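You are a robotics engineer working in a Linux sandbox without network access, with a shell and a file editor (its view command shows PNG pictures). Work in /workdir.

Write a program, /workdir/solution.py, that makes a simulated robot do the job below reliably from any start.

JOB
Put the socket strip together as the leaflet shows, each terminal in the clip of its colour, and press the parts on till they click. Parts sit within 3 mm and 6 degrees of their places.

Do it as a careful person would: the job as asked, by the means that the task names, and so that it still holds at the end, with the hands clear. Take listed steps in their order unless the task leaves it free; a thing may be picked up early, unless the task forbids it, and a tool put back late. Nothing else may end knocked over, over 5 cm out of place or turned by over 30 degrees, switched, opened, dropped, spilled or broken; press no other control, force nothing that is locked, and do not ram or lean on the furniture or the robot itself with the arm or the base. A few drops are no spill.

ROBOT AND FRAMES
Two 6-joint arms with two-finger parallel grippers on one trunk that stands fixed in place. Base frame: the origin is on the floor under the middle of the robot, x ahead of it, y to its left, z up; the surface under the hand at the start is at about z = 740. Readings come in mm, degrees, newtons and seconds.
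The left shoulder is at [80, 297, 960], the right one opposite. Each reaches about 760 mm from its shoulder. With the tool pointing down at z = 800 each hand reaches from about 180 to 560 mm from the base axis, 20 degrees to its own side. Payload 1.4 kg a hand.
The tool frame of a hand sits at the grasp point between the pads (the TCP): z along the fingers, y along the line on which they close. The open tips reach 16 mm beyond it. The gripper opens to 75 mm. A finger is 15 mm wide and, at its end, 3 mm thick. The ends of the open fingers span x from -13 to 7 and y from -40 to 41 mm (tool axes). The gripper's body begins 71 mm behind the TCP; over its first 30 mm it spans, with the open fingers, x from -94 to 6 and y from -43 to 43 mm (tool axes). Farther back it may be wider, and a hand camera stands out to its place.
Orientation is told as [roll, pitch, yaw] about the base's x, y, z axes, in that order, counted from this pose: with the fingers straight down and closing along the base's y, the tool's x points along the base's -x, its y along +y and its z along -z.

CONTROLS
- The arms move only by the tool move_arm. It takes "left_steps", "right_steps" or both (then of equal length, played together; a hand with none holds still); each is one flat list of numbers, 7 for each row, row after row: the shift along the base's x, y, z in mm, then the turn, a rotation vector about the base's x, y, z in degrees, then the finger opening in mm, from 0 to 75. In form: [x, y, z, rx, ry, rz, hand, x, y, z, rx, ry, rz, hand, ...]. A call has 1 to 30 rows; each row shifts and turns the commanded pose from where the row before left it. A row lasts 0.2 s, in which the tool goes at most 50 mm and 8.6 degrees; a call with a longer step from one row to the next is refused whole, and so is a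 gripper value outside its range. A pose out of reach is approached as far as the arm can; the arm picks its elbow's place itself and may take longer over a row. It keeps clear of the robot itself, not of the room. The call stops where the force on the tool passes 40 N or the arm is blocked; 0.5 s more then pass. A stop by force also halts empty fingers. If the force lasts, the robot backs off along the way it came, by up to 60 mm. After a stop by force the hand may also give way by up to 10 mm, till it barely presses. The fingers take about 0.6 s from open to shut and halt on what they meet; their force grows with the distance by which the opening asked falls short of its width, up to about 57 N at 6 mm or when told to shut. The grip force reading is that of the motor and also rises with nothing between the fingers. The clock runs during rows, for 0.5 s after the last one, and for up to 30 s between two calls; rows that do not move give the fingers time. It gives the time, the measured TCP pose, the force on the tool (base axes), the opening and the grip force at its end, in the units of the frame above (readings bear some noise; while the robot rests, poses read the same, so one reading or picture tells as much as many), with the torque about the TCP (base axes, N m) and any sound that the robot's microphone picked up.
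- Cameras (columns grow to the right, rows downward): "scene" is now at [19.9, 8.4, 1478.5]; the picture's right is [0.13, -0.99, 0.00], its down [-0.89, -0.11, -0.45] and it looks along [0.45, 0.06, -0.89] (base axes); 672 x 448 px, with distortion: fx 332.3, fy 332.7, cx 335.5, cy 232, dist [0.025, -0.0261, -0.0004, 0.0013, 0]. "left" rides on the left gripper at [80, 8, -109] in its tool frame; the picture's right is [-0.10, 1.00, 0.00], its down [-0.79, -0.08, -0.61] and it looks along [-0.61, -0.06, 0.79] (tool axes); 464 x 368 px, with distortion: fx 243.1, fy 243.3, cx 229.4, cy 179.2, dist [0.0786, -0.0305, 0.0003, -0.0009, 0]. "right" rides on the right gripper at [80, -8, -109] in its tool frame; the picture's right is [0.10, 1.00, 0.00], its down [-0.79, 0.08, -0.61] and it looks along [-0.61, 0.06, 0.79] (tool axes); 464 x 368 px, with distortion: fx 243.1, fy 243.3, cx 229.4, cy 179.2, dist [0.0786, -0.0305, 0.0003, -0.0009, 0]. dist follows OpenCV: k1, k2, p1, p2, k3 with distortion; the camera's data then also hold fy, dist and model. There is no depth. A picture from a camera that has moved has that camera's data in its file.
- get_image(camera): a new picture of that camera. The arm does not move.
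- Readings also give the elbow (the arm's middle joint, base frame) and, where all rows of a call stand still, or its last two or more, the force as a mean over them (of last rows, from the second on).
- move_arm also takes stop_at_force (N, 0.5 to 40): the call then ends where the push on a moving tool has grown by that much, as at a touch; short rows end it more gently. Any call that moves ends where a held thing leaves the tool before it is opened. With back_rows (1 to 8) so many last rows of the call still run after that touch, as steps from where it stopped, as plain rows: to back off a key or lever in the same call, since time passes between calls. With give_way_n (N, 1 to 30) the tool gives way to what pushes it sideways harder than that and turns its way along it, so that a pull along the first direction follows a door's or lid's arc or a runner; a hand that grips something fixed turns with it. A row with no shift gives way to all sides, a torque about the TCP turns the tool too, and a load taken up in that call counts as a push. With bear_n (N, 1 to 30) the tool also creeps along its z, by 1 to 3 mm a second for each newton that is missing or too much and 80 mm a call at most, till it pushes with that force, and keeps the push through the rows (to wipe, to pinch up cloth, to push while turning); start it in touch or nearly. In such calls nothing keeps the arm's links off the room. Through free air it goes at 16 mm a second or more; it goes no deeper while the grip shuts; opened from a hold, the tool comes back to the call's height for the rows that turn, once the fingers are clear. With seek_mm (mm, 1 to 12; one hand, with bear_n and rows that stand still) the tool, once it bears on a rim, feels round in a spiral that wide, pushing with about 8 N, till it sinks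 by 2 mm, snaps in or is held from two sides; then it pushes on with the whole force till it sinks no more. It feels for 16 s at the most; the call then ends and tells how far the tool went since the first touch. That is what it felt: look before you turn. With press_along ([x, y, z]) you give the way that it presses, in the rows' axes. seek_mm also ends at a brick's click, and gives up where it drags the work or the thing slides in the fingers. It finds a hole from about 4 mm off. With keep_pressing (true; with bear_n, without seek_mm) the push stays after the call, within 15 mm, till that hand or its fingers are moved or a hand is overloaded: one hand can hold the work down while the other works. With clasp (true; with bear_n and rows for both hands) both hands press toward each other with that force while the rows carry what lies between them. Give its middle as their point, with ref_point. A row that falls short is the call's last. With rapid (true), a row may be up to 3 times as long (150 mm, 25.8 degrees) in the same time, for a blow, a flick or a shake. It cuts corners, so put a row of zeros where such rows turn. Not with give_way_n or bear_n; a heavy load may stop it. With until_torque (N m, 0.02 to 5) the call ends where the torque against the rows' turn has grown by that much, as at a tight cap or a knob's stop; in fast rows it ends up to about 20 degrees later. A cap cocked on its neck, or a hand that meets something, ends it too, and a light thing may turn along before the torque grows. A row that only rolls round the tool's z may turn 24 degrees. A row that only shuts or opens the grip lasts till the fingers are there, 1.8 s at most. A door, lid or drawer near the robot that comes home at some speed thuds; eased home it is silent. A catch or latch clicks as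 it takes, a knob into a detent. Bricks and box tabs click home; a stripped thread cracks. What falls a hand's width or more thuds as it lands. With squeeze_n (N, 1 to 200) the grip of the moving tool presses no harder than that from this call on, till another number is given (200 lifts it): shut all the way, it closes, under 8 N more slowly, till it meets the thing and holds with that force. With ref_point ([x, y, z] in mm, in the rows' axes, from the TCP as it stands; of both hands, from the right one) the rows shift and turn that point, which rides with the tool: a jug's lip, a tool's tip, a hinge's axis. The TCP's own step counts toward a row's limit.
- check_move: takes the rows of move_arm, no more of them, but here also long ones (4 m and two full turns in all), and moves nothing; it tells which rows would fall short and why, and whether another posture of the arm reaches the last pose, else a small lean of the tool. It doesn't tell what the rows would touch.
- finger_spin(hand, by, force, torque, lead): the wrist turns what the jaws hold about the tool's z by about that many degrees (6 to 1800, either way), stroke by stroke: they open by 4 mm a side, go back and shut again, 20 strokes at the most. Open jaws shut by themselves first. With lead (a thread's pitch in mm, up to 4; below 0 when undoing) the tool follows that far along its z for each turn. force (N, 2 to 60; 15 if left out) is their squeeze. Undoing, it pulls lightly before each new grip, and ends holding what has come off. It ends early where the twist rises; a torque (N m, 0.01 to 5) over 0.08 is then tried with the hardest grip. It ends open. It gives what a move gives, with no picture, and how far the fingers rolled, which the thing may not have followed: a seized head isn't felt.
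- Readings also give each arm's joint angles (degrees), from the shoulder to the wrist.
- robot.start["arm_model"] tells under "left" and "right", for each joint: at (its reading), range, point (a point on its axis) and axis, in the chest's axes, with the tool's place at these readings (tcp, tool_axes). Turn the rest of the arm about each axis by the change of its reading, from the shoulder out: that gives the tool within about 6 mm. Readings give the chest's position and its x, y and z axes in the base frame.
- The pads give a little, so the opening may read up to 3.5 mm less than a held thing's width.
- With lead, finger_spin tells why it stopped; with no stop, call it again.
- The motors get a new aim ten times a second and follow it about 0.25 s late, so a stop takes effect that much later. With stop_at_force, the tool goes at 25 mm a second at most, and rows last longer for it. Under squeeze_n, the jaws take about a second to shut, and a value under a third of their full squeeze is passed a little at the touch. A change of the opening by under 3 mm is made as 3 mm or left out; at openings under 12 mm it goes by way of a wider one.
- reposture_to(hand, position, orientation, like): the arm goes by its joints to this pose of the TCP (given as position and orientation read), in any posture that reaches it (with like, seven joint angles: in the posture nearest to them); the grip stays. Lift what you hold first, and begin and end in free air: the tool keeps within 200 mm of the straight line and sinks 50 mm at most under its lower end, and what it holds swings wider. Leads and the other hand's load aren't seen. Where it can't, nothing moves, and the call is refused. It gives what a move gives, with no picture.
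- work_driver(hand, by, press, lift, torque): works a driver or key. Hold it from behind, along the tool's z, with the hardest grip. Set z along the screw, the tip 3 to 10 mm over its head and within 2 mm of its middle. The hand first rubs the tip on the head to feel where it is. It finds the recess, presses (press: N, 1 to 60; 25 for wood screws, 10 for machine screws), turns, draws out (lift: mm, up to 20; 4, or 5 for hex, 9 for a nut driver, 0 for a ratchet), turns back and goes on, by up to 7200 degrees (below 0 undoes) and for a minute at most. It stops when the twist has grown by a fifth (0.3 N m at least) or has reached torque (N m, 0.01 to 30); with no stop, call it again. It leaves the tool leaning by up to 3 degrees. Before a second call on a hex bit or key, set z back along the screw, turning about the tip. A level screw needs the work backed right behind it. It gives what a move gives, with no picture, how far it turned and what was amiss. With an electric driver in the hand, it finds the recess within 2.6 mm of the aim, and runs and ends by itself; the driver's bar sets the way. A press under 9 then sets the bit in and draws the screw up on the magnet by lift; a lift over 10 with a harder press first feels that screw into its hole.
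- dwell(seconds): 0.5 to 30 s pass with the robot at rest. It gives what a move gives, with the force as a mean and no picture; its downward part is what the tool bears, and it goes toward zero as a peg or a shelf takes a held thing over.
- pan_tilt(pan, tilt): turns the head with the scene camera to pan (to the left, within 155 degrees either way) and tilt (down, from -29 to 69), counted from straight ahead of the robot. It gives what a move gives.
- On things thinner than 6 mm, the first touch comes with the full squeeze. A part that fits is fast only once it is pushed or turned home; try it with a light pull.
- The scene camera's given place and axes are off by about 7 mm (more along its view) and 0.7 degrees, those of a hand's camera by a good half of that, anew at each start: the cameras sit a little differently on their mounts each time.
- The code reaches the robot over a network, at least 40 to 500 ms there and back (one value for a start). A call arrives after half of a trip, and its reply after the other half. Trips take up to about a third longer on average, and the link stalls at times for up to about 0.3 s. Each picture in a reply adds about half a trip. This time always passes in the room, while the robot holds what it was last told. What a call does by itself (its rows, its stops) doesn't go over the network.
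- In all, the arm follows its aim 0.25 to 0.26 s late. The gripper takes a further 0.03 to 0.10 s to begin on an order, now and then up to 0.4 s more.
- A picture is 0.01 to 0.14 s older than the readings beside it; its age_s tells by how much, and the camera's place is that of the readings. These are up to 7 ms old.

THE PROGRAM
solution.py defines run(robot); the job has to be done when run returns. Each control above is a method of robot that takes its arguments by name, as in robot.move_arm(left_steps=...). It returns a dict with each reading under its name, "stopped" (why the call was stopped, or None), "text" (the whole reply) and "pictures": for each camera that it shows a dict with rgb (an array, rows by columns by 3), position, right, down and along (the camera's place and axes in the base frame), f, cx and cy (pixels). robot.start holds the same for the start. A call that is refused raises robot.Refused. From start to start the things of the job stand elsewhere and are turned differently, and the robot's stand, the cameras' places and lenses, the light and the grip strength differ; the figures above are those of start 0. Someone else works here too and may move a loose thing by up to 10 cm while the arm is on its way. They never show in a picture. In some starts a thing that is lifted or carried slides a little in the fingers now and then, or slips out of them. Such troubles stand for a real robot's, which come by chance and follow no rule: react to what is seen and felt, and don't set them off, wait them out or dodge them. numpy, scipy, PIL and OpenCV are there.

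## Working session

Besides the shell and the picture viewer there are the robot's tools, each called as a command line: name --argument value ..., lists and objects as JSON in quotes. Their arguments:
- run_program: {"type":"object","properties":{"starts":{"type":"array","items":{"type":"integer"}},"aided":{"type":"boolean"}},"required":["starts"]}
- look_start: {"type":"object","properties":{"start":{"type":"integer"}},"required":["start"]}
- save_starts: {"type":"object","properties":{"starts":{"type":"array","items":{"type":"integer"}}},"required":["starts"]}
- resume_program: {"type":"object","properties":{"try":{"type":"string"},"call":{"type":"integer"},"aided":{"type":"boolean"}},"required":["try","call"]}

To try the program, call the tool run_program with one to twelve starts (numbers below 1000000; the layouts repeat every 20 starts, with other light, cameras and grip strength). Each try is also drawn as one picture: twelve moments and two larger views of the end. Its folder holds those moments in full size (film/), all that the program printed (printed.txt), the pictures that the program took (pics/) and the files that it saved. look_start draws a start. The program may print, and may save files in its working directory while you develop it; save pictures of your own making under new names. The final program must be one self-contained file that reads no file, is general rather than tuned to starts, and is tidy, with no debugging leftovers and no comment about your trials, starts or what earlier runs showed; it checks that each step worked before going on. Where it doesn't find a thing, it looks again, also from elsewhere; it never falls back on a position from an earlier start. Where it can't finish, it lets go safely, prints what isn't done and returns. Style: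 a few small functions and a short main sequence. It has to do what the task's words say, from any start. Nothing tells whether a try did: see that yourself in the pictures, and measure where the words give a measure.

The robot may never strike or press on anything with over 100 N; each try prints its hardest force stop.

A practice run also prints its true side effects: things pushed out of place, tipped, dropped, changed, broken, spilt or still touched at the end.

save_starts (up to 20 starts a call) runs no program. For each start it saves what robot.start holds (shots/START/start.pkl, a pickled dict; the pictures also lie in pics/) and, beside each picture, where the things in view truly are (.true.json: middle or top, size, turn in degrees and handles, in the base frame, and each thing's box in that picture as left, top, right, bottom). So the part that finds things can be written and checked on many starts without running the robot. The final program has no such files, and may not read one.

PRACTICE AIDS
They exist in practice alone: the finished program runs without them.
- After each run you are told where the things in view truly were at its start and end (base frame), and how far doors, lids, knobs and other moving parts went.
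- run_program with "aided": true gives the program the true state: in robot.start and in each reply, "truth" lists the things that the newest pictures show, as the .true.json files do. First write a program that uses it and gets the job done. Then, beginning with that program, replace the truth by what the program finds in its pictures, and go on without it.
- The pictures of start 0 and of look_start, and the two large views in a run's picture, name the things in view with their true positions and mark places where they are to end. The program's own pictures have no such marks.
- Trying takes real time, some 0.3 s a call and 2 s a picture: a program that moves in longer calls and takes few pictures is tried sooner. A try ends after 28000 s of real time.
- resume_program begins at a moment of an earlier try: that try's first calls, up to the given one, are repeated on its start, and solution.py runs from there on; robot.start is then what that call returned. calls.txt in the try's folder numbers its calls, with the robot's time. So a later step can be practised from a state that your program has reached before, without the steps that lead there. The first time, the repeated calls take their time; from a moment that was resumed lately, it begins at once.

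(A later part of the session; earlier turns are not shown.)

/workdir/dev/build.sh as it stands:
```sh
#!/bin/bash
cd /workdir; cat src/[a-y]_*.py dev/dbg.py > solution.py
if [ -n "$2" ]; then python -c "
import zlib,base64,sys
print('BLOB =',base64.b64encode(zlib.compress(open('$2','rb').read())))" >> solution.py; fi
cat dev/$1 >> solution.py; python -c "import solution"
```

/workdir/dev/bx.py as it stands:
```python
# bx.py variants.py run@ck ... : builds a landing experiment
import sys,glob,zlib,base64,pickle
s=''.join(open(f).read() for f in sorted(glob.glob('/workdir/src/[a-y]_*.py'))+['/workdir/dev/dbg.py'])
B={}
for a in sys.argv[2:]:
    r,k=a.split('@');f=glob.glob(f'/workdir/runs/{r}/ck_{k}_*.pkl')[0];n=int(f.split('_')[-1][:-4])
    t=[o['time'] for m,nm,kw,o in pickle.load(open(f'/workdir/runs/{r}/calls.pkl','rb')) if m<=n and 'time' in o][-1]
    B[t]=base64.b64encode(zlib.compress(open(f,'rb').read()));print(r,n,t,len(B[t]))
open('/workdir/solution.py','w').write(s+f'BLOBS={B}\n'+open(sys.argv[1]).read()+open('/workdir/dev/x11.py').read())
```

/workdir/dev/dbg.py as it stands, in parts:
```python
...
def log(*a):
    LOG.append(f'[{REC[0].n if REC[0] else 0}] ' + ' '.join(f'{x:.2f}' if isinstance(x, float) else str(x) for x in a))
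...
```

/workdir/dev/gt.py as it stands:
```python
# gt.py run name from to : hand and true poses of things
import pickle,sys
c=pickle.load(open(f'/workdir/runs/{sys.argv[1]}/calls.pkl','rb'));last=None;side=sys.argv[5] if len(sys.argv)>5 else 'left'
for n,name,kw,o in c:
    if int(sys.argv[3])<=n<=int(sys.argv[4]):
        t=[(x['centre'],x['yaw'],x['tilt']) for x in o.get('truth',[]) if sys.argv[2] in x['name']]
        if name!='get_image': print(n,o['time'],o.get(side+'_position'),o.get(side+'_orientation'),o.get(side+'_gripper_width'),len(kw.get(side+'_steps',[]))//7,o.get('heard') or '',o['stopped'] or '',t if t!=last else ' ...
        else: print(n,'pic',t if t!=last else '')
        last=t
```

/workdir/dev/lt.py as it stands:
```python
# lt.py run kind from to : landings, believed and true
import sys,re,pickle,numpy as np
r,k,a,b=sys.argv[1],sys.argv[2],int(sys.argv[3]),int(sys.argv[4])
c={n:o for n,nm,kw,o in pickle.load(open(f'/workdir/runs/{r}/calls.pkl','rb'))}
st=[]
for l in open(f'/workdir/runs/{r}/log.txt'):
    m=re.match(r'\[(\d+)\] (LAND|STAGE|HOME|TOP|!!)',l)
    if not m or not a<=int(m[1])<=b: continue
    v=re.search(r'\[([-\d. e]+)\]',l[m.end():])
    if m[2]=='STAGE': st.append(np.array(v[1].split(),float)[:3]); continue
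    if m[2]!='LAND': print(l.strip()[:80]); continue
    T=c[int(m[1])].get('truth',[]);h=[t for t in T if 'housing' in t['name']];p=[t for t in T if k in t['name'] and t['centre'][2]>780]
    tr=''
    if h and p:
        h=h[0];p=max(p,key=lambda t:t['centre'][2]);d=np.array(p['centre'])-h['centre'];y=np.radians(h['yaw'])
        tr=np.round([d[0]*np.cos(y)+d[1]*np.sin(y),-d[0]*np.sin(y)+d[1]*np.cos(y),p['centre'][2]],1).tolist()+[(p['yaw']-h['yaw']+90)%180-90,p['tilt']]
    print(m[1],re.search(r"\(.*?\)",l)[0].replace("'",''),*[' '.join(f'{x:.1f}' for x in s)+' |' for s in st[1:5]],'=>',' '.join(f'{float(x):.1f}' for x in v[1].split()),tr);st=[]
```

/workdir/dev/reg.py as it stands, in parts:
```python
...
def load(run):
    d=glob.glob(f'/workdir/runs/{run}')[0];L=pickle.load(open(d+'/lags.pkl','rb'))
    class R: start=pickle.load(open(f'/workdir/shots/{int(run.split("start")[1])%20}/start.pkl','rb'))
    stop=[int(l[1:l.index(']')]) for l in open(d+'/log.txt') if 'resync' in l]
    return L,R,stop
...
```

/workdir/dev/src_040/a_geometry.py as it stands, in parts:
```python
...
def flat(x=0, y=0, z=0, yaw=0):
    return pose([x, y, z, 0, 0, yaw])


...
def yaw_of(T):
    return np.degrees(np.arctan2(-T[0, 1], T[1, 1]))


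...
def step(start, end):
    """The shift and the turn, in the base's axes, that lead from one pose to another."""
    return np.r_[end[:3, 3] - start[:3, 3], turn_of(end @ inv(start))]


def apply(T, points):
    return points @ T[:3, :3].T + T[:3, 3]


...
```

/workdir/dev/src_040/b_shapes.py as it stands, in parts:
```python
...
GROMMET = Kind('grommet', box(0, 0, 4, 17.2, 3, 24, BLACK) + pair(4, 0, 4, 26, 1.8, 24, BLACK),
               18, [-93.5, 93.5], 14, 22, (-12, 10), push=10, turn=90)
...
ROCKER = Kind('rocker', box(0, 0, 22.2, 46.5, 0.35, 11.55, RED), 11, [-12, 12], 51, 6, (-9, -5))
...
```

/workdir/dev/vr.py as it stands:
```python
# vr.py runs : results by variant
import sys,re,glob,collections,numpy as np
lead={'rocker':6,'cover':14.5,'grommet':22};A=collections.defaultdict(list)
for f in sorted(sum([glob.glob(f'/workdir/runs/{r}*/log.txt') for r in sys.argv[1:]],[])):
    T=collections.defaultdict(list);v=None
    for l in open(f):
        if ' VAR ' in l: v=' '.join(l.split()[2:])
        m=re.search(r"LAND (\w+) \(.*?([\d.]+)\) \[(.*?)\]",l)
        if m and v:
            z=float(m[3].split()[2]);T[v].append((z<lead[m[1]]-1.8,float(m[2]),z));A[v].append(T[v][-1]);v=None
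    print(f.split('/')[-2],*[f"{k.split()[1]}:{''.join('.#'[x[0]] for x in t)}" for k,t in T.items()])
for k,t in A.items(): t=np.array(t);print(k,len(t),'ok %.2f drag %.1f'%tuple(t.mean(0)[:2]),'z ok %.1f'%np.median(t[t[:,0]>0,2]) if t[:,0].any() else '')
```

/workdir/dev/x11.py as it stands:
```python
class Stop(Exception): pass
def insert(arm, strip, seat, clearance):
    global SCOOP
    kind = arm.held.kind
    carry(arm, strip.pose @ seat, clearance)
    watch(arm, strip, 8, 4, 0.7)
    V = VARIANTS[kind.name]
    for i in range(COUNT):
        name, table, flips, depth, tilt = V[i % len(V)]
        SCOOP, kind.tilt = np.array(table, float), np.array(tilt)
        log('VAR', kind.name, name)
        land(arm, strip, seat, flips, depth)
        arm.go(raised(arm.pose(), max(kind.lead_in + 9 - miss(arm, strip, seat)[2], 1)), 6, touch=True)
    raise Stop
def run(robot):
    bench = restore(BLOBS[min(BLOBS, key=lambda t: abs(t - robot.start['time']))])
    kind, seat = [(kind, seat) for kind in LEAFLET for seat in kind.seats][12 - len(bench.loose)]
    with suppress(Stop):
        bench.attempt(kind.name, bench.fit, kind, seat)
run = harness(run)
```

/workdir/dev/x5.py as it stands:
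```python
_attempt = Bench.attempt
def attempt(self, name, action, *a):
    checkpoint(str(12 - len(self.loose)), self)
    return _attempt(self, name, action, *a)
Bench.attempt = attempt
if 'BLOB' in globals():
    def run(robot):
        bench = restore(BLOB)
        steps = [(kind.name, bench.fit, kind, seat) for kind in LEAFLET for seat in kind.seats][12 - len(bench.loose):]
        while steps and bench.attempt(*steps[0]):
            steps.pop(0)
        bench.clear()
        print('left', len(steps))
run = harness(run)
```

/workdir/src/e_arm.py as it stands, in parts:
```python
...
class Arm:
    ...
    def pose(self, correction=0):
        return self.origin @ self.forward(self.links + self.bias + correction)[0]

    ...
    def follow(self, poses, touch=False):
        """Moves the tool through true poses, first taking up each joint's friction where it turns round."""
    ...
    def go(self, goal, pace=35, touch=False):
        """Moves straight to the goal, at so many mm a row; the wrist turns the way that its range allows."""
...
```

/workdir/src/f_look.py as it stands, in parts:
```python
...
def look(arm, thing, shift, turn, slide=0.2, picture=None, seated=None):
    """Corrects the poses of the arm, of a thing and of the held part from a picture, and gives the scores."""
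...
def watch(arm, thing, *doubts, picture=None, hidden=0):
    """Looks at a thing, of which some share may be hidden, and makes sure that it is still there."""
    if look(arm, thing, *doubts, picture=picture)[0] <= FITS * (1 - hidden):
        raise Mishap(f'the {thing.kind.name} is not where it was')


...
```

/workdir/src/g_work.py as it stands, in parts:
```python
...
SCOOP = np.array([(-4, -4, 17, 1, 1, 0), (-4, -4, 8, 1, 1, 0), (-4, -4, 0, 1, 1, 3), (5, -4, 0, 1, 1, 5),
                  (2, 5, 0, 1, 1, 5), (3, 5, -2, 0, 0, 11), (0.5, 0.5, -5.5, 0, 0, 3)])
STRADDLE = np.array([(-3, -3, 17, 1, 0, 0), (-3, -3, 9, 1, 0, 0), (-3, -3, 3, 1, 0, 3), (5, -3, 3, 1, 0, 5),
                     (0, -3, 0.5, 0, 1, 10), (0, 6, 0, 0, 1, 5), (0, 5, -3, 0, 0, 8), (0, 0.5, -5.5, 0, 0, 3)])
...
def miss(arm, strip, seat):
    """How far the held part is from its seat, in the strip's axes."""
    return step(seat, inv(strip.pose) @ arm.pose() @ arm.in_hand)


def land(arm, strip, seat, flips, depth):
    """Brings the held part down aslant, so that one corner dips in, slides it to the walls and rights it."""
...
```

```bash
cd /workdir && sed -i 's/for s in st\[1:5\]/for s in st[1:-1]/' dev/lt.py && python dev/lt.py 042_start212 cover 0 760 | cut -c1-200 | sed 's/(00d1.5, -1, 1,//'; echo; python dev/lt.py 043_start219 cover 0 600 | cut -c1-200| sed 's/(00d1.5, -1, 1,//'
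```

```text
19  2.0) -3.7 -4.0 1.8 | 0.6 -1.9 0.7 | 0.7 0.1 -1.2 | 3.9 2.7 -1.4 | => -0.1 0.9 13.5 0.3 0.8 -0.7 [-0.1, 1.0, 806.0, -1.0, 1]
30  0.9) -3.0 -4.0 1.1 | 1.2 -1.5 -0.0 | 0.9 -1.3 -2.6 | 0.9 0.0 -4.1 | 1.2 0.2 -5.3 | => 1.4 1.1 4.5 -0.1 -0.4 -0.3 [1.0, 0.1, 800.0, 0.0, 1]
41  2.5) -3.4 -5.1 -0.3 | 1.3 -1.6 -0.2 | 0.6 0.3 -2.9 | 2.0 2.3 -2.6 | 2.2 1.7 -3.9 | => 0.5 0.9 13.5 0.2 0.6 -0.8 [-0.1, 1.0, 806.0, 0.0, 1]
51  1.3) -5.7 -4.8 -0.4 | 0.4 -2.3 -0.6 | 1.1 0.7 -2.9 | 2.1 1.1 -5.5 | => 1.3 1.2 4.5 -0.1 -0.3 -0.2 [1.0, 0.1, 800.0, 0.0, 1]
62  1.1) -4.5 -5.3 0.7 | 1.4 -1.7 0.3 | 2.1 -0.9 -2.1 | 1.7 0.5 -4.0 | 1.5 0.4 -5.4 | => 0.9 1.1 4.3 -0.4 -0.5 0.7 [1.0, 0.1, 799.0, 0.0, 1]
73  1.1) -4.3 -4.3 -0.2 | 0.5 -0.9 -0.2 | -0.1 0.5 -4.2 | 1.5 2.6 -2.4 | 2.0 2.1 -4.0 | => -0.8 1.0 13.0 0.1 0.5 -0.8 [-0.1, 1.0, 805.0, -1.0, 2]
83  2.5) -4.7 -4.0 0.3 | 1.5 -2.3 0.3 | 1.4 0.6 -3.3 | 2.6 0.9 -3.8 | => 0.8 1.0 13.4 0.3 1.0 -0.0 [-0.1, 1.0, 805.0, -1.0, 2]
94  2.2) -2.9 -4.5 0.6 | 0.9 -2.2 0.3 | 0.8 -2.3 -0.5 | 1.1 1.0 -1.3 | 1.4 1.2 -2.8 | => 0.5 1.3 13.9 -0.1 0.1 -1.1 [-0.1, 1.0, 805.0, 0.0, 1]
105  2.0) -5.5 -5.2 0.7 | 1.0 -1.5 0.7 | 0.7 0.9 -2.6 | 2.3 2.1 -1.8 | 2.4 2.1 -3.4 | => -0.5 1.2 13.1 0.1 0.6 -0.8 [-0.0, 0.0, 805.0, 0.0, 2]
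115  1.1) -4.6 -4.2 1.0 | 1.4 -1.6 0.7 | 1.3 -0.3 1.5 | 1.8 1.1 -3.2 | => -1.0 1.2 13.2 0.4 0.5 -0.9 [-0.0, 0.0, 805.0, -1.0, 2]
126  1.3) -4.7 -4.3 0.6 | 1.1 -2.0 0.5 | 1.4 -1.6 -0.3 | 0.4 0.0 -5.3 | 1.1 0.2 -6.5 | => 0.6 1.0 4.2 -0.4 -0.2 0.1 [-0.0, 0.0, 798.0, 0.0, 2]
137  1.2) -4.7 -5.9 1.1 | 0.0 -2.4 1.4 | 0.4 -0.1 -3.2 | 0.7 0.9 -5.3 | 0.9 0.6 -6.4 | => 1.2 1.1 4.3 -0.2 -0.1 0.4 [-0.0, 0.0, 800.0, 0.0, 2]
147  1.1) -3.3 -4.0 1.9 | -0.7 -1.8 1.5 | 0.5 0.2 -2.7 | 3.9 2.9 -1.9 | => -1.7 1.7 12.3 -0.0 0.5 1.8 [-0.1, 1.0, 805.0, 0.0, 2]
158  1.3) -4.2 -4.4 1.7 | 0.3 -1.7 1.2 | 0.4 -1.3 -1.3 | 0.6 0.0 -1.1 | 1.7 0.7 -2.5 | => -0.0 1.5 13.3 -0.2 0.7 0.8 [-0.1, 1.0, 805.0, 0.0, 3]
169  2.9) -4.4 -3.6 1.8 | 0.8 -1.7 1.4 | 0.1 -0.7 2.1 | 1.1 2.4 -0.8 | 2.7 2.3 -2.7 | => -0.1 1.2 13.0 -0.4 0.6 0.6 [-0.1, 1.0, 805.0, -1.0, 3]

19  5.7) -4.3 -2.2 1.4 | 0.7 -2.0 0.6 | -0.1 0.5 -3.7 | 0.5 0.3 -5.8 | => -5.2 -0.4 0.1 -0.4 -0.8 0.2 [-1.0, -0.2, 796.0, 0.0, 0]
30  0.5) -3.8 -4.1 1.3 | 1.0 -3.2 0.9 | 1.0 -2.8 0.3 | 0.4 0.5 -0.6 | 0.8 0.3 -2.1 | => -0.4 0.6 13.6 0.1 -0.2 0.2 [-0.2, 1.0, 806.0, 0.0, 0]
41  1.5) -5.3 -3.9 -0.8 | 2.0 -3.1 -1.0 | 1.4 0.3 -2.6 | 1.3 1.2 -2.4 | 1.9 1.1 -4.0 | => -0.6 0.7 13.5 0.1 0.4 -0.3 [-0.2, 1.0, 806.0, -1.0, 1]
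51  0.6) -3.6 -3.3 1.5 | 0.4 -2.2 1.1 | 0.0 -0.1 0.7 | 1.4 1.6 -1.0 | => -0.9 0.9 14.1 0.2 0.1 -0.4 [-1.2, 0.8, 807.0, -1.0, 0]
62  5.8) -3.7 -4.9 1.4 | 0.9 -3.4 1.0 | 0.8 -3.3 0.2 | 0.1 0.5 -2.9 | 0.0 0.5 -5.8 | => -5.0 -0.4 0.4 -0.5 -0.6 0.2 [-0.0, 0.0, 798.0, 0.0, 1]
73  5.2) -4.9 -5.3 0.8 | 2.1 -3.2 0.6 | 1.2 0.2 -2.5 | 1.3 0.8 -4.9 | 1.4 0.4 -5.2 | => -5.3 -0.3 0.3 -0.3 -0.7 0.2 [-0.0, 0.0, 799.0, 0.0, 0]
83  5.1) -3.7 -3.9 0.8 | 1.5 -3.1 0.3 | 1.0 0.6 -3.1 | 1.6 0.8 -5.8 | => -4.9 -0.4 0.5 -0.5 -0.7 -0.1 [-0.0, 0.0, 798.0, 0.0, 1]
94  0.5) -4.9 -3.8 1.1 | 1.0 -3.0 0.8 | 1.6 -2.8 -0.0 | 0.9 0.4 -0.7 | 1.2 0.3 -2.0 | => -0.2 0.7 13.6 0.1 -0.3 0.1 [-1.0, -0.2, 806.0, 0.0, 0]
105  0.5) -3.1 -4.0 0.5 | 1.1 -3.1 -0.0 | 1.2 0.7 -1.6 | 1.2 1.2 -4.4 | 1.2 0.6 -5.2 | => 1.3 -1.2 4.5 -0.2 -0.7 -0.5 [-0.0, 0.0, 802.0, 0.0, 0]
115  0.6) -7.1 -4.9 -3.6 | 4.4 -4.0 -1.8 | 2.7 0.5 -2.4 | 3.3 0.9 -3.9 | => -3.2 1.8 10.7 0.1 0.9 -0.7 [2.0, 0.3, 807.0, -1.0, 2]
126  0.0) -5.3 -4.4 1.1 | 0.7 -2.5 1.1 | 1.8 -2.1 0.6 | 1.5 0.9 -0.1 | 1.7 1.4 -1.6 | => -1.8 1.4 13.8 0.1 0.7 -0.1 [-0.2, 1.0, 806.0, -1.0, 1]
137  0.1) -2.5 -3.8 1.6 | -0.1 -3.2 1.1 | 0.1 1.9 -1.3 | 1.4 2.7 0.1 | 1.7 2.2 -1.1 | => -0.2 0.8 13.9 0.3 0.1 -0.7 [-0.2, 1.0, 806.0, 0.0, 1]
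147  0.8) -4.7 -5.4 -0.5 | 3.3 -2.6 -1.5 | 2.4 1.3 -1.6 | 3.3 1.2 -4.3 | => -3.7 1.7 10.7 0.2 0.7 -0.8 [0.8, 1.1, 805.0, -1.0, 2]
158  1.7) -5.2 -3.5 1.2 | 1.3 -1.7 0.3 | 1.5 -1.5 -0.0 | 1.5 0.5 -0.5 | 1.6 0.8 -2.1 | => 0.3 1.1 13.9 -0.2 0.3 -1.1 [-1.1, 0.8, 806.0, 0.0, 1]
169  1.0) -5.7 -4.0 -1.7 | 3.1 -2.0 -1.3 | 3.1 0.9 -2.2 | 2.9 1.6 -3.9 | 2.5 1.1 -4.8 | => -1.2 1.9 10.2 0.2 0.5 -0.9 [0.9, 1.1, 805.0, -1.0, 2]
```

```bash
cd /workdir && python - <<'EOF'
s=open('dev/x11.py').read()
s='''def land(arm, strip, seat, flips, depth):
    kind = arm.held.kind
    way = np.sign(seat[:2, 3] - apply(inv(strip.pose), arm.pivots[0])[:2]) * flips
    if kind is ROCKER:
        way[0] = -np.sign(seat[0, 3])
    def tool_at(stage):
        tilt = (stage[3:5] * way * kind.tilt)[::-1] * [-1, 1]
        shift = pose([*(stage[:2] * way), kind.lead_in + stage[2] - depth, *tilt, -stage[5] * way.prod()])
        return strip.pose @ flat(*seat[:3, 3]) @ shift @ flat(yaw=yaw_of(seat)) @ inv(arm.in_hand)
    def stage_log():
        log('STAGE', miss(arm, strip, seat) * [*way, 1, -way[1], way[0], -way.prod()] - [0, 0, kind.lead_in, 0, 0, 0])
    stages = STRADDLE if kind is GROMMET else SCOOP
    if stages.shape[1] == 6: stages = np.insert(stages, 5, 0, 1)
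    arm.go(tool_at(stages[0]), 8)
    watch(arm, strip, 4, 1.5, 0.4)
    before = strip.pose
    arm.go(tool_at(stages[1]), 3)
    stage_log()
    for start, end in zip(stages[1:], stages[2:]):
        arm.follow([tool_at(stage) for stage in np.linspace(start, end, int(end[6]) + 1)[1:]], touch=True)
        stage_log()
    look(arm, strip, 3, 1.5)
    log('LAND', kind.name, (f'{flips[0] < 0:d}{flips[1] < 0:d}d{depth}', *way.astype(int).tolist(), round(float(norm(step(before, strip.pose)[:2])), 1)), miss(arm, strip, seat), arm.reply[arm.side + '_wrist_force'])
    return miss(arm, strip, seat)[2] < kind.lead_in - 1.8
'''+s
open('dev/x11.py','w').write(s)
EOF
cat > dev/v1.py <<'EOF'
HEAD = [(-4, -4, 17, 1, 1, 0), (-4, -4, 8, 1, 1, 0), (-4, -4, 0, 1, 1, 3), (5, -4, 0, 1, 1, 5)]
HYB = HEAD + [(2, -4, -2, 0, 1, 8), (1, 4, -2, 0, 1, 5), (1, 3, -5, 0, 0, 10), (0.5, 0.5, -6.5, 0, 0, 3)]
YAW = [(-4, -5, 17, 1, 1, 1, 0), (-4, -5, 8, 1, 1, 1, 0), (-4, -5, 0, 1, 1, 1, 3), (5, -5, 0, 1, 1, 1, 5), (2, -3, -2, 0, 1, 1, 8),
       (1, 3, -3, 0, 1, 0, 6), (1, 2, -5, 0, 0, 0, 10), (0.5, 0.5, -6.5, 0, 0, 0, 3)]
BIAS = [(-4, -5, 17, 1, 1, 1, 0), (-4, -5, 8, 1, 1, 1, 0), (-4, -5, 0, 1, 1, 1, 3), (5, -5, 0, 1, 1, 1, 5), (2, 3, -1, 1, 1, 1, 5),
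        (2, 3, -4, 0, 0, 0, 11), (0.5, 0.5, -6.5, 0, 0, 0, 3)]
COUNT = 18
VARIANTS = {'cover': [('D', HYB, (1, 1), 1.5, (-3, -7)), ('E', YAW, (1, 1), 1.5, (-3, -7)), ('F', BIAS, (1, 1), 1.5, (-3, -7))]}
EOF
python dev/bx.py dev/v1.py 041_start212@11 041_start219@11 && python -c "import solution"
```

```text
041_start212 471 839.1 1851600
041_start219 470 890.7 1903808
```

resume_program --try "041_start219" --call 470 --aided true

```text
start 219: the program ran to its end; ended at 1294 s after 202 calls; force stops 0; side effects: strip cover is still touched; picture: runs/044_start219/film.png
truly, at the start (base frame, mm): socket housing middle [436.0, 167.0, 759.0], turned -114.0 degrees; cable grommet middle [396.0, 521.0, 756.0], turned -93.0 degrees; cable grommet middle [391.0, 431.0, 756.0], turned -93.0 degrees; brown terminal middle [319.0, 411.0, 752.0], turned -93.0 degrees; green terminal middle [327.0, 550.0, 752.0], turned -93.0 degrees; blue terminal middle [323.0, 480.0, 752.0], turned -93.0 degrees; carrier frame middle [498.0, 470.0, 751.0], turned -93.0 degrees; socket module middle [415.0, -59.0, 759.0], turned -96.0 degrees; socket module middle [399.0, -218.0, 759.0], turned -96.0 degrees; switch module middle [407.0, -138.0, 757.0], turned -96.0 degrees; switch rocker middle [332.0, -90.0, 750.0], turned -96.0 degrees; switch rocker middle [323.0, -170.0, 750.0], turned -96.0 degrees; cover frame middle [501.0, -148.0, 750.0], turned -96.0 degrees; green module tray middle [427.0, -140.0, 746.0], turned -96.0 degrees; spray rose middle [590.0, -455.0, 754.0], turned -90.0 degrees; green terminal tray middle [423.0, 475.0, 746.0], turned -93.0 degrees
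truly, at the end (base frame, mm): socket housing middle [415.0, 101.0, 759.0], turned -100.0 degrees; cable grommet middle [399.0, 9.0, 766.0], turned -100.0 degrees; cable grommet middle [432.0, 194.0, 766.0], turned -100.0 degrees; carrier frame middle [415.0, 101.0, 779.0], turned 80.0 degrees; socket module middle [425.0, 155.0, 785.0], turned -100.0 degrees; socket module middle [406.0, 48.0, 785.0], turned -101.0 degrees; switch module middle [415.0, 101.0, 784.0], turned -100.0 degrees; switch rocker middle [418.0, 113.0, 797.0], turned -100.0 degrees; switch rocker middle [413.0, 90.0, 797.0], turned -102.0 degrees; cover frame middle [417.0, 100.0, 811.0], turned -101.0 degrees; green module tray middle [427.0, -143.0, 746.0], turned -96.0 degrees; green terminal tray middle [423.0, 475.0, 746.0], turned -93.0 degrees; socket leaflet middle [728.0, 188.0, 873.0], turned -87.0 degrees
```

```bash
cd /workdir; python dev/vr.py 044;  python dev/lt.py 044_start219 cover 0 600 | cut -c1-200| sed 's/(00d1.5, -1, 1,//'
```

```text
044_start219 D:#..#.# E:.##### F:###.##
cover D 6 ok 0.50 drag 2.3 z ok 0.3
cover E 6 ok 0.83 drag 2.8 z ok 0.2
cover F 6 ok 0.83 drag 3.0 z ok 9.1
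20  3.9) -3.7 -1.8 2.6 | 0.8 -2.6 -0.7 | 2.5 -1.5 -1.4 | 2.1 0.6 -4.0 | 2.1 1.0 -7.2 | => -4.7 -0.3 0.2 -0.2 -0.3 0.1 [-0.0, 0.0, 797.0, 0.0, 0]
31  0.0) -3.6 -4.3 2.5 | 0.9 -3.8 -0.2 | 0.8 -2.9 -1.2 | 2.6 1.6 -2.9 | 2.9 1.6 -1.8 | => -3.1 1.2 14.1 0.8 0.3 0.1 [-0.0, 0.0, 806.0, 0.0, 1]
41  5.0) -4.8 -5.1 2.2 | 0.8 -3.5 -0.2 | 1.6 -0.1 -1.8 | 2.2 1.1 -6.1 | => -5.4 -0.3 0.2 -0.3 -0.3 0.2 [0.2, -1.0, 798.0, -1.0, 0]
52  0.9) -3.9 -2.4 2.3 | 1.9 -1.4 0.1 | 2.8 -1.3 1.2 | 3.0 -0.2 0.7 | 2.9 0.3 -2.1 | => -0.6 0.7 13.1 -0.3 0.3 -0.1 [-0.2, 1.0, 806.0, 0.0, 1]
63  0.0) -6.1 -5.5 -1.9 | 3.2 -4.5 -1.4 | 3.4 -2.2 -3.2 | 3.2 -0.4 -3.8 | 3.3 -0.4 -6.6 | => -3.7 0.0 9.2 -0.1 0.9 0.1 [1.0, 0.2, 805.0, 0.0, 2]
73  0.0) -5.0 -4.6 1.8 | 1.1 -3.7 -0.9 | 2.3 -0.9 -0.6 | 3.1 0.9 -5.7 | => -2.9 1.1 9.1 0.2 0.2 0.3 [-0.0, 0.0, 801.0, 0.0, 1]
84  0.7) -4.3 -3.8 1.3 | 1.9 -2.3 -0.9 | 1.9 -2.0 0.2 | 1.9 -1.0 -0.4 | 2.2 0.8 -2.8 | => -0.5 0.9 13.1 -0.1 0.4 -0.4 [-1.2, 0.8, 805.0, -1.0, 1]
95  5.6) -3.6 -4.7 2.6 | 1.0 -3.9 -0.3 | 1.8 -2.4 -1.2 | 0.8 1.0 -4.8 | 1.4 -0.1 -7.3 | => -5.6 -0.3 -0.1 -0.1 -0.3 -0.0 [-0.0, 0.0, 796.0, 0.0, 1]
105  1.3) -4.8 -5.8 -1.8 | 3.0 -3.1 -1.3 | 3.0 -1.8 -1.0 | 4.0 0.9 -5.0 | => -2.1 1.5 11.7 -0.0 0.7 -0.6 [0.8, 1.2, 807.0, 0.0, 2]
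116  3.8) -3.4 -3.9 -0.6 | 3.8 -3.0 -2.2 | 3.1 -2.2 -3.0 | 3.2 -0.2 -3.7 | 3.5 -0.4 -6.2 | => -5.0 -0.3 0.3 -0.3 -0.1 -0.0 [-0.0, 0.0, 802.0, 0.0, 2]
127  0.0) -5.8 -6.0 -3.3 | 5.1 -3.5 -1.5 | 3.0 -1.7 -2.9 | 3.3 -0.3 -2.7 | 2.1 -0.5 -5.8 | => -1.9 -0.6 9.8 -0.1 0.4 0.1 [4.9, 1.0, 809.0, 0.0, 2]
137  5.6) -3.4 -5.0 0.1 | 4.3 -3.5 -1.9 | 5.1 -1.1 -1.3 | 4.6 0.4 -5.1 | => 0.6 0.6 14.9 0.7 1.3 -0.4 [1.0, 0.2, 807.0, -1.0, 2]
148  0.3) -3.8 -4.6 2.4 | 0.9 -2.2 0.1 | 1.8 -1.7 1.1 | 2.2 -0.8 1.0 | 2.4 0.8 -1.9 | => -0.7 0.7 13.0 -0.2 0.4 -0.1 [-0.2, 1.0, 806.0, 0.0, 1]
159  5.4) -4.5 -4.5 2.5 | 0.7 -3.7 -0.3 | 0.5 -2.6 -0.9 | 0.1 0.6 -5.2 | 0.7 0.1 -7.3 | => -5.1 -0.3 0.2 -0.1 -0.4 0.2 [-0.0, 0.0, 797.0, -1.0, 1]
169  4.8) -4.4 -4.5 -0.3 | 1.5 -2.7 -2.5 | 0.6 -1.3 -4.1 | 2.3 0.6 -5.6 | => -4.9 -0.3 0.5 -0.2 -0.6 0.8 [-0.0, 0.0, 800.0, 0.0, 1]
180  4.1) -6.4 -4.6 -0.9 | 3.1 -2.9 -2.4 | 3.0 -1.6 -3.8 | 3.5 -0.1 -4.6 | 3.4 -0.2 -6.8 | => -5.0 -0.3 0.3 -0.3 0.0 -0.0 [-0.0, 0.0, 801.0, 0.0, 2]
191  5.5) -5.8 -4.9 1.4 | 1.8 -3.5 -0.8 | 1.6 -2.4 -1.6 | 1.1 -0.3 -3.9 | 1.6 -0.4 -7.4 | => -5.5 -0.3 0.2 -0.1 -0.5 0.1 [-0.0, 0.0, 798.0, 0.0, 1]
201  1.2) -2.9 -4.1 1.0 | 3.0 -2.6 -1.0 | 4.2 -0.5 -1.0 | 4.4 1.5 -4.0 | => -1.9 0.6 12.0 0.2 0.7 0.6 [-0.2, 1.0, 805.0, -1.0, 2]
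```

```bash
cd /workdir && python - <<'EOF'
import glob,re,pickle,os
fs=sorted(glob.glob('runs/0[2-4]*/log.txt'))
NM={'carrier':'carrier','socket':'socket module','switch':'switch module','rocker':'rocker','cover':'cover','grommet':'grommet','housing':'housing'}
for f in fs:
    for l in open(f):
        m=re.match(r'\[(\d+)\] MISHAP (.*) it slipped',l)
        if not m: continue
        c=pickle.load(open(f.replace('log.txt','calls.pkl'),'rb'));n=int(m[1]);k=NM.get(m[2],m[2])
        out=[]
        for i,nm,kw,o in c:
            if n-2<=i<=n+6 and 'truth' in o:
                t=[(x['centre'],x['tilt']) for x in o['truth'] if k in x['name']]
                if t and (not out or out[-1][1]!=t): out.append((i-n,t))
        print(f.split('/')[1],m[2],out[0],out[-1] if out else '') if out else print(f,m[2])
print(len(fs))
EOF
```

```text
029_start11 carrier (-2, [([611.0, 456.0, 751.0], 0)]) (0, [([611.0, 445.0, 751.0], 0)])
030_start16 carrier (-2, [([451.0, 327.0, 751.0], 0)]) (0, [([438.0, 325.0, 751.0], 0)])
030_start16 carrier (-2, [([438.0, 325.0, 751.0], 0)]) (0, [([434.0, 326.0, 751.0], 0)])
031_start22 carrier (-2, [([556.0, 286.0, 751.0], 0)]) (0, [([565.0, 281.0, 751.0], 0)])
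031_start24 carrier (-2, [([403.0, 459.0, 751.0], 0)]) (0, [([384.0, 367.0, 758.0], 4)])
035_start32 socket (-2, [([476.0, -28.0, 759.0], 0), ([447.0, -185.0, 759.0], 0)]) (0, [([474.0, -25.0, 759.0], 0), ([447.0, -185.0, 759.0], 0)])
040_start116 carrier (-2, [([451.0, 327.0, 751.0], 0)]) (0, [([463.0, 327.0, 751.0], 0)])
041_start251 green terminal (-2, [([424.0, 482.0, 752.0], 0), ([538.0, 438.0, 746.0], 0)]) (-2, [([424.0, 482.0, 752.0], 0), ([538.0, 438.0, 746.0], 0)])
112
```

```bash
cd /workdir && grep -n -B6 -A22 "it slipped" runs/041_start251/log.txt | grep -v "fit [0-9]" | cut -c1-140; python dev/gt.py 041_start251 "green terminal" 54 85 | sed 's/, (\[538[^)]*)//' | cut -c1-150
```

```text
62-[46] grasp err [-2.77 -1.4  -2.64 -0.01  0.41 -0.31]
64-[48] grasp err [-1.31 -1.26 -0.46 -0.05  0.24 -0.24]
65-[49] closed 58.40 59.0
66-[50] !! None stopped in row 7 (left hand): the held thing left the tool; the commanded pose is now the measured one
67-[50] !! resync [ 0.34 -1.66 -0.44  0.38 -0.43  0.4 ]
68:[50] MISHAP green terminal it slipped out of the fingers
69-[54] survey housing 0.75 [518.58 159.16 740.  ] -90.00
70-[54] survey cover 0.74 [604.17 -85.49 744.  ] -90.00
71-[54] survey rocker 0.98 [451.64 -59.1  744.  ] -90.00
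72-[54] survey rocker 0.97 [ 454.11 -137.89  744.  ] -90.00
73-[54] survey switch 0.95 [531.12 -96.74 744.  ] -90.00
74-[54] survey socket 0.75 [ 532.56 -175.09  744.  ] -90.00
75-[54] survey socket 0.71 [527.8  -16.72 744.  ] -90.00
76-[54] survey carrier 0.71 [593.77 455.8  744.  ] -78.00
77-[54] survey grommet 0.90 [503.55 386.3  744.  ] -75.00
78-[54] survey grommet 0.90 [481.72 471.19 744.  ] -75.00
79-[54] survey blue terminal 0.78 [428.51 415.63 744.  ] -75.00
80-[54] survey green terminal 0.80 [411.41 481.66 744.  ] -75.00
81-[54] === fit green terminal left 4.17 [  0. -15. -75.] [  0. -15. -90.]
54 pic [([424.0, 482.0, 752.0], -76.0, 0)]
55 129.5 [430.9, 480.5, 845.1] [2.2, -17.4, -77.6] 51.8 14   
56 pic 
57 133.3 [421.7, 489.0, 792.7] [1.9, -16.9, -77.2] 42.8 8   [([469.0, 521.0, 752.0], -80.0, 0)]
58 pic 
59 136.4 [420.8, 487.5, 847.7] [1.8, -16.9, -77.4] 42.8 7   
60 140.0 [259.9, 472.4, 952.7] [-0.7, -2.0, -2.5] 42.8 14   
61 141.4 [260.0, 472.4, 952.8] [-0.6, -2.0, -2.3] 42.8 0   
62 pic 
63 155.9 [475.3, 519.8, 845.3] [2.4, -17.0, -78.0] 51.8 14   
64 pic 
65 159.8 [467.3, 529.1, 793.2] [2.8, -16.4, -81.4] 42.8 8   
66 pic 
67 162.4 [468.1, 526.6, 769.5] [3.0, -16.3, -82.3] 42.8 6   
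68 pic 
69 165.1 [467.8, 526.3, 769.1] [2.9, -16.4, -82.4] 27.0 5   [([468.0, 521.0, 753.0], -81.0, 0)]
70 167.4 [468.0, 524.9, 822.9] [2.5, -16.6, -82.5] 27.0 7   [([467.0, 521.0, 805.0], -81.0, 1)]
71 171.1 [530.6, 148.6, 825.9] [1.3, -16.9, -93.5] 27.0 14   [([529.0, 150.0, 810.0], -93.0, 1)]
72 pic [([528.0, 150.0, 810.0], -93.0, 1)]
73 174.1 [529.1, 154.3, 787.6] [-3.5, -10.8, -92.2] 27.0 7   [([528.0, 159.0, 773.0], -93.0, 8)]
74 pic 
75 177.2 [530.3, 151.8, 780.0] [-3.5, -10.6, -92.4] 27.0 7   [([529.0, 156.0, 765.0], -93.0, 9)]
76 179.2 [527.4, 152.0, 772.5] [-3.9, -10.3, -92.4] 27.0 6   [([526.0, 157.0, 758.0], -93.0, 9)]
77 181.7 [528.0, 142.5, 772.0] [-3.9, -10.9, -92.1] 27.0 8   [([527.0, 148.0, 757.0], -92.0, 9)]
78 184.2 [535.5, 146.7, 771.0] [-4.1, -10.4, -92.4] 27.0 8   [([533.0, 148.0, 756.0], -93.0, 9)]
79 187.9 [535.1, 148.2, 770.9] [0.6, -17.4, -93.5] 27.0 14   [([532.0, 149.0, 754.0], -93.0, 1)]
80 189.7 [534.7, 148.4, 770.8] [1.4, -17.7, -93.8] 27.0 5   
81 pic 
82 192.3 [534.2, 148.5, 769.2] [1.2, -17.9, -93.7] 27.0 4   
83 194.2 [532.9, 147.7, 766.8] [0.9, -17.9, -93.7] 27.0 5   [([532.0, 149.0, 753.0], -93.0, 1)]
84 196.0 [532.3, 147.8, 764.9] [0.8, -17.9, -93.7] 27.0 5 snap  
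85 197.3 [532.3, 147.8, 764.9] [0.8, -17.9, -93.7] 27.0 2   
```

```bash
cd /workdir && dev/build.sh x5.py && cp -r src dev/src_045
```

```text
(no output)
```

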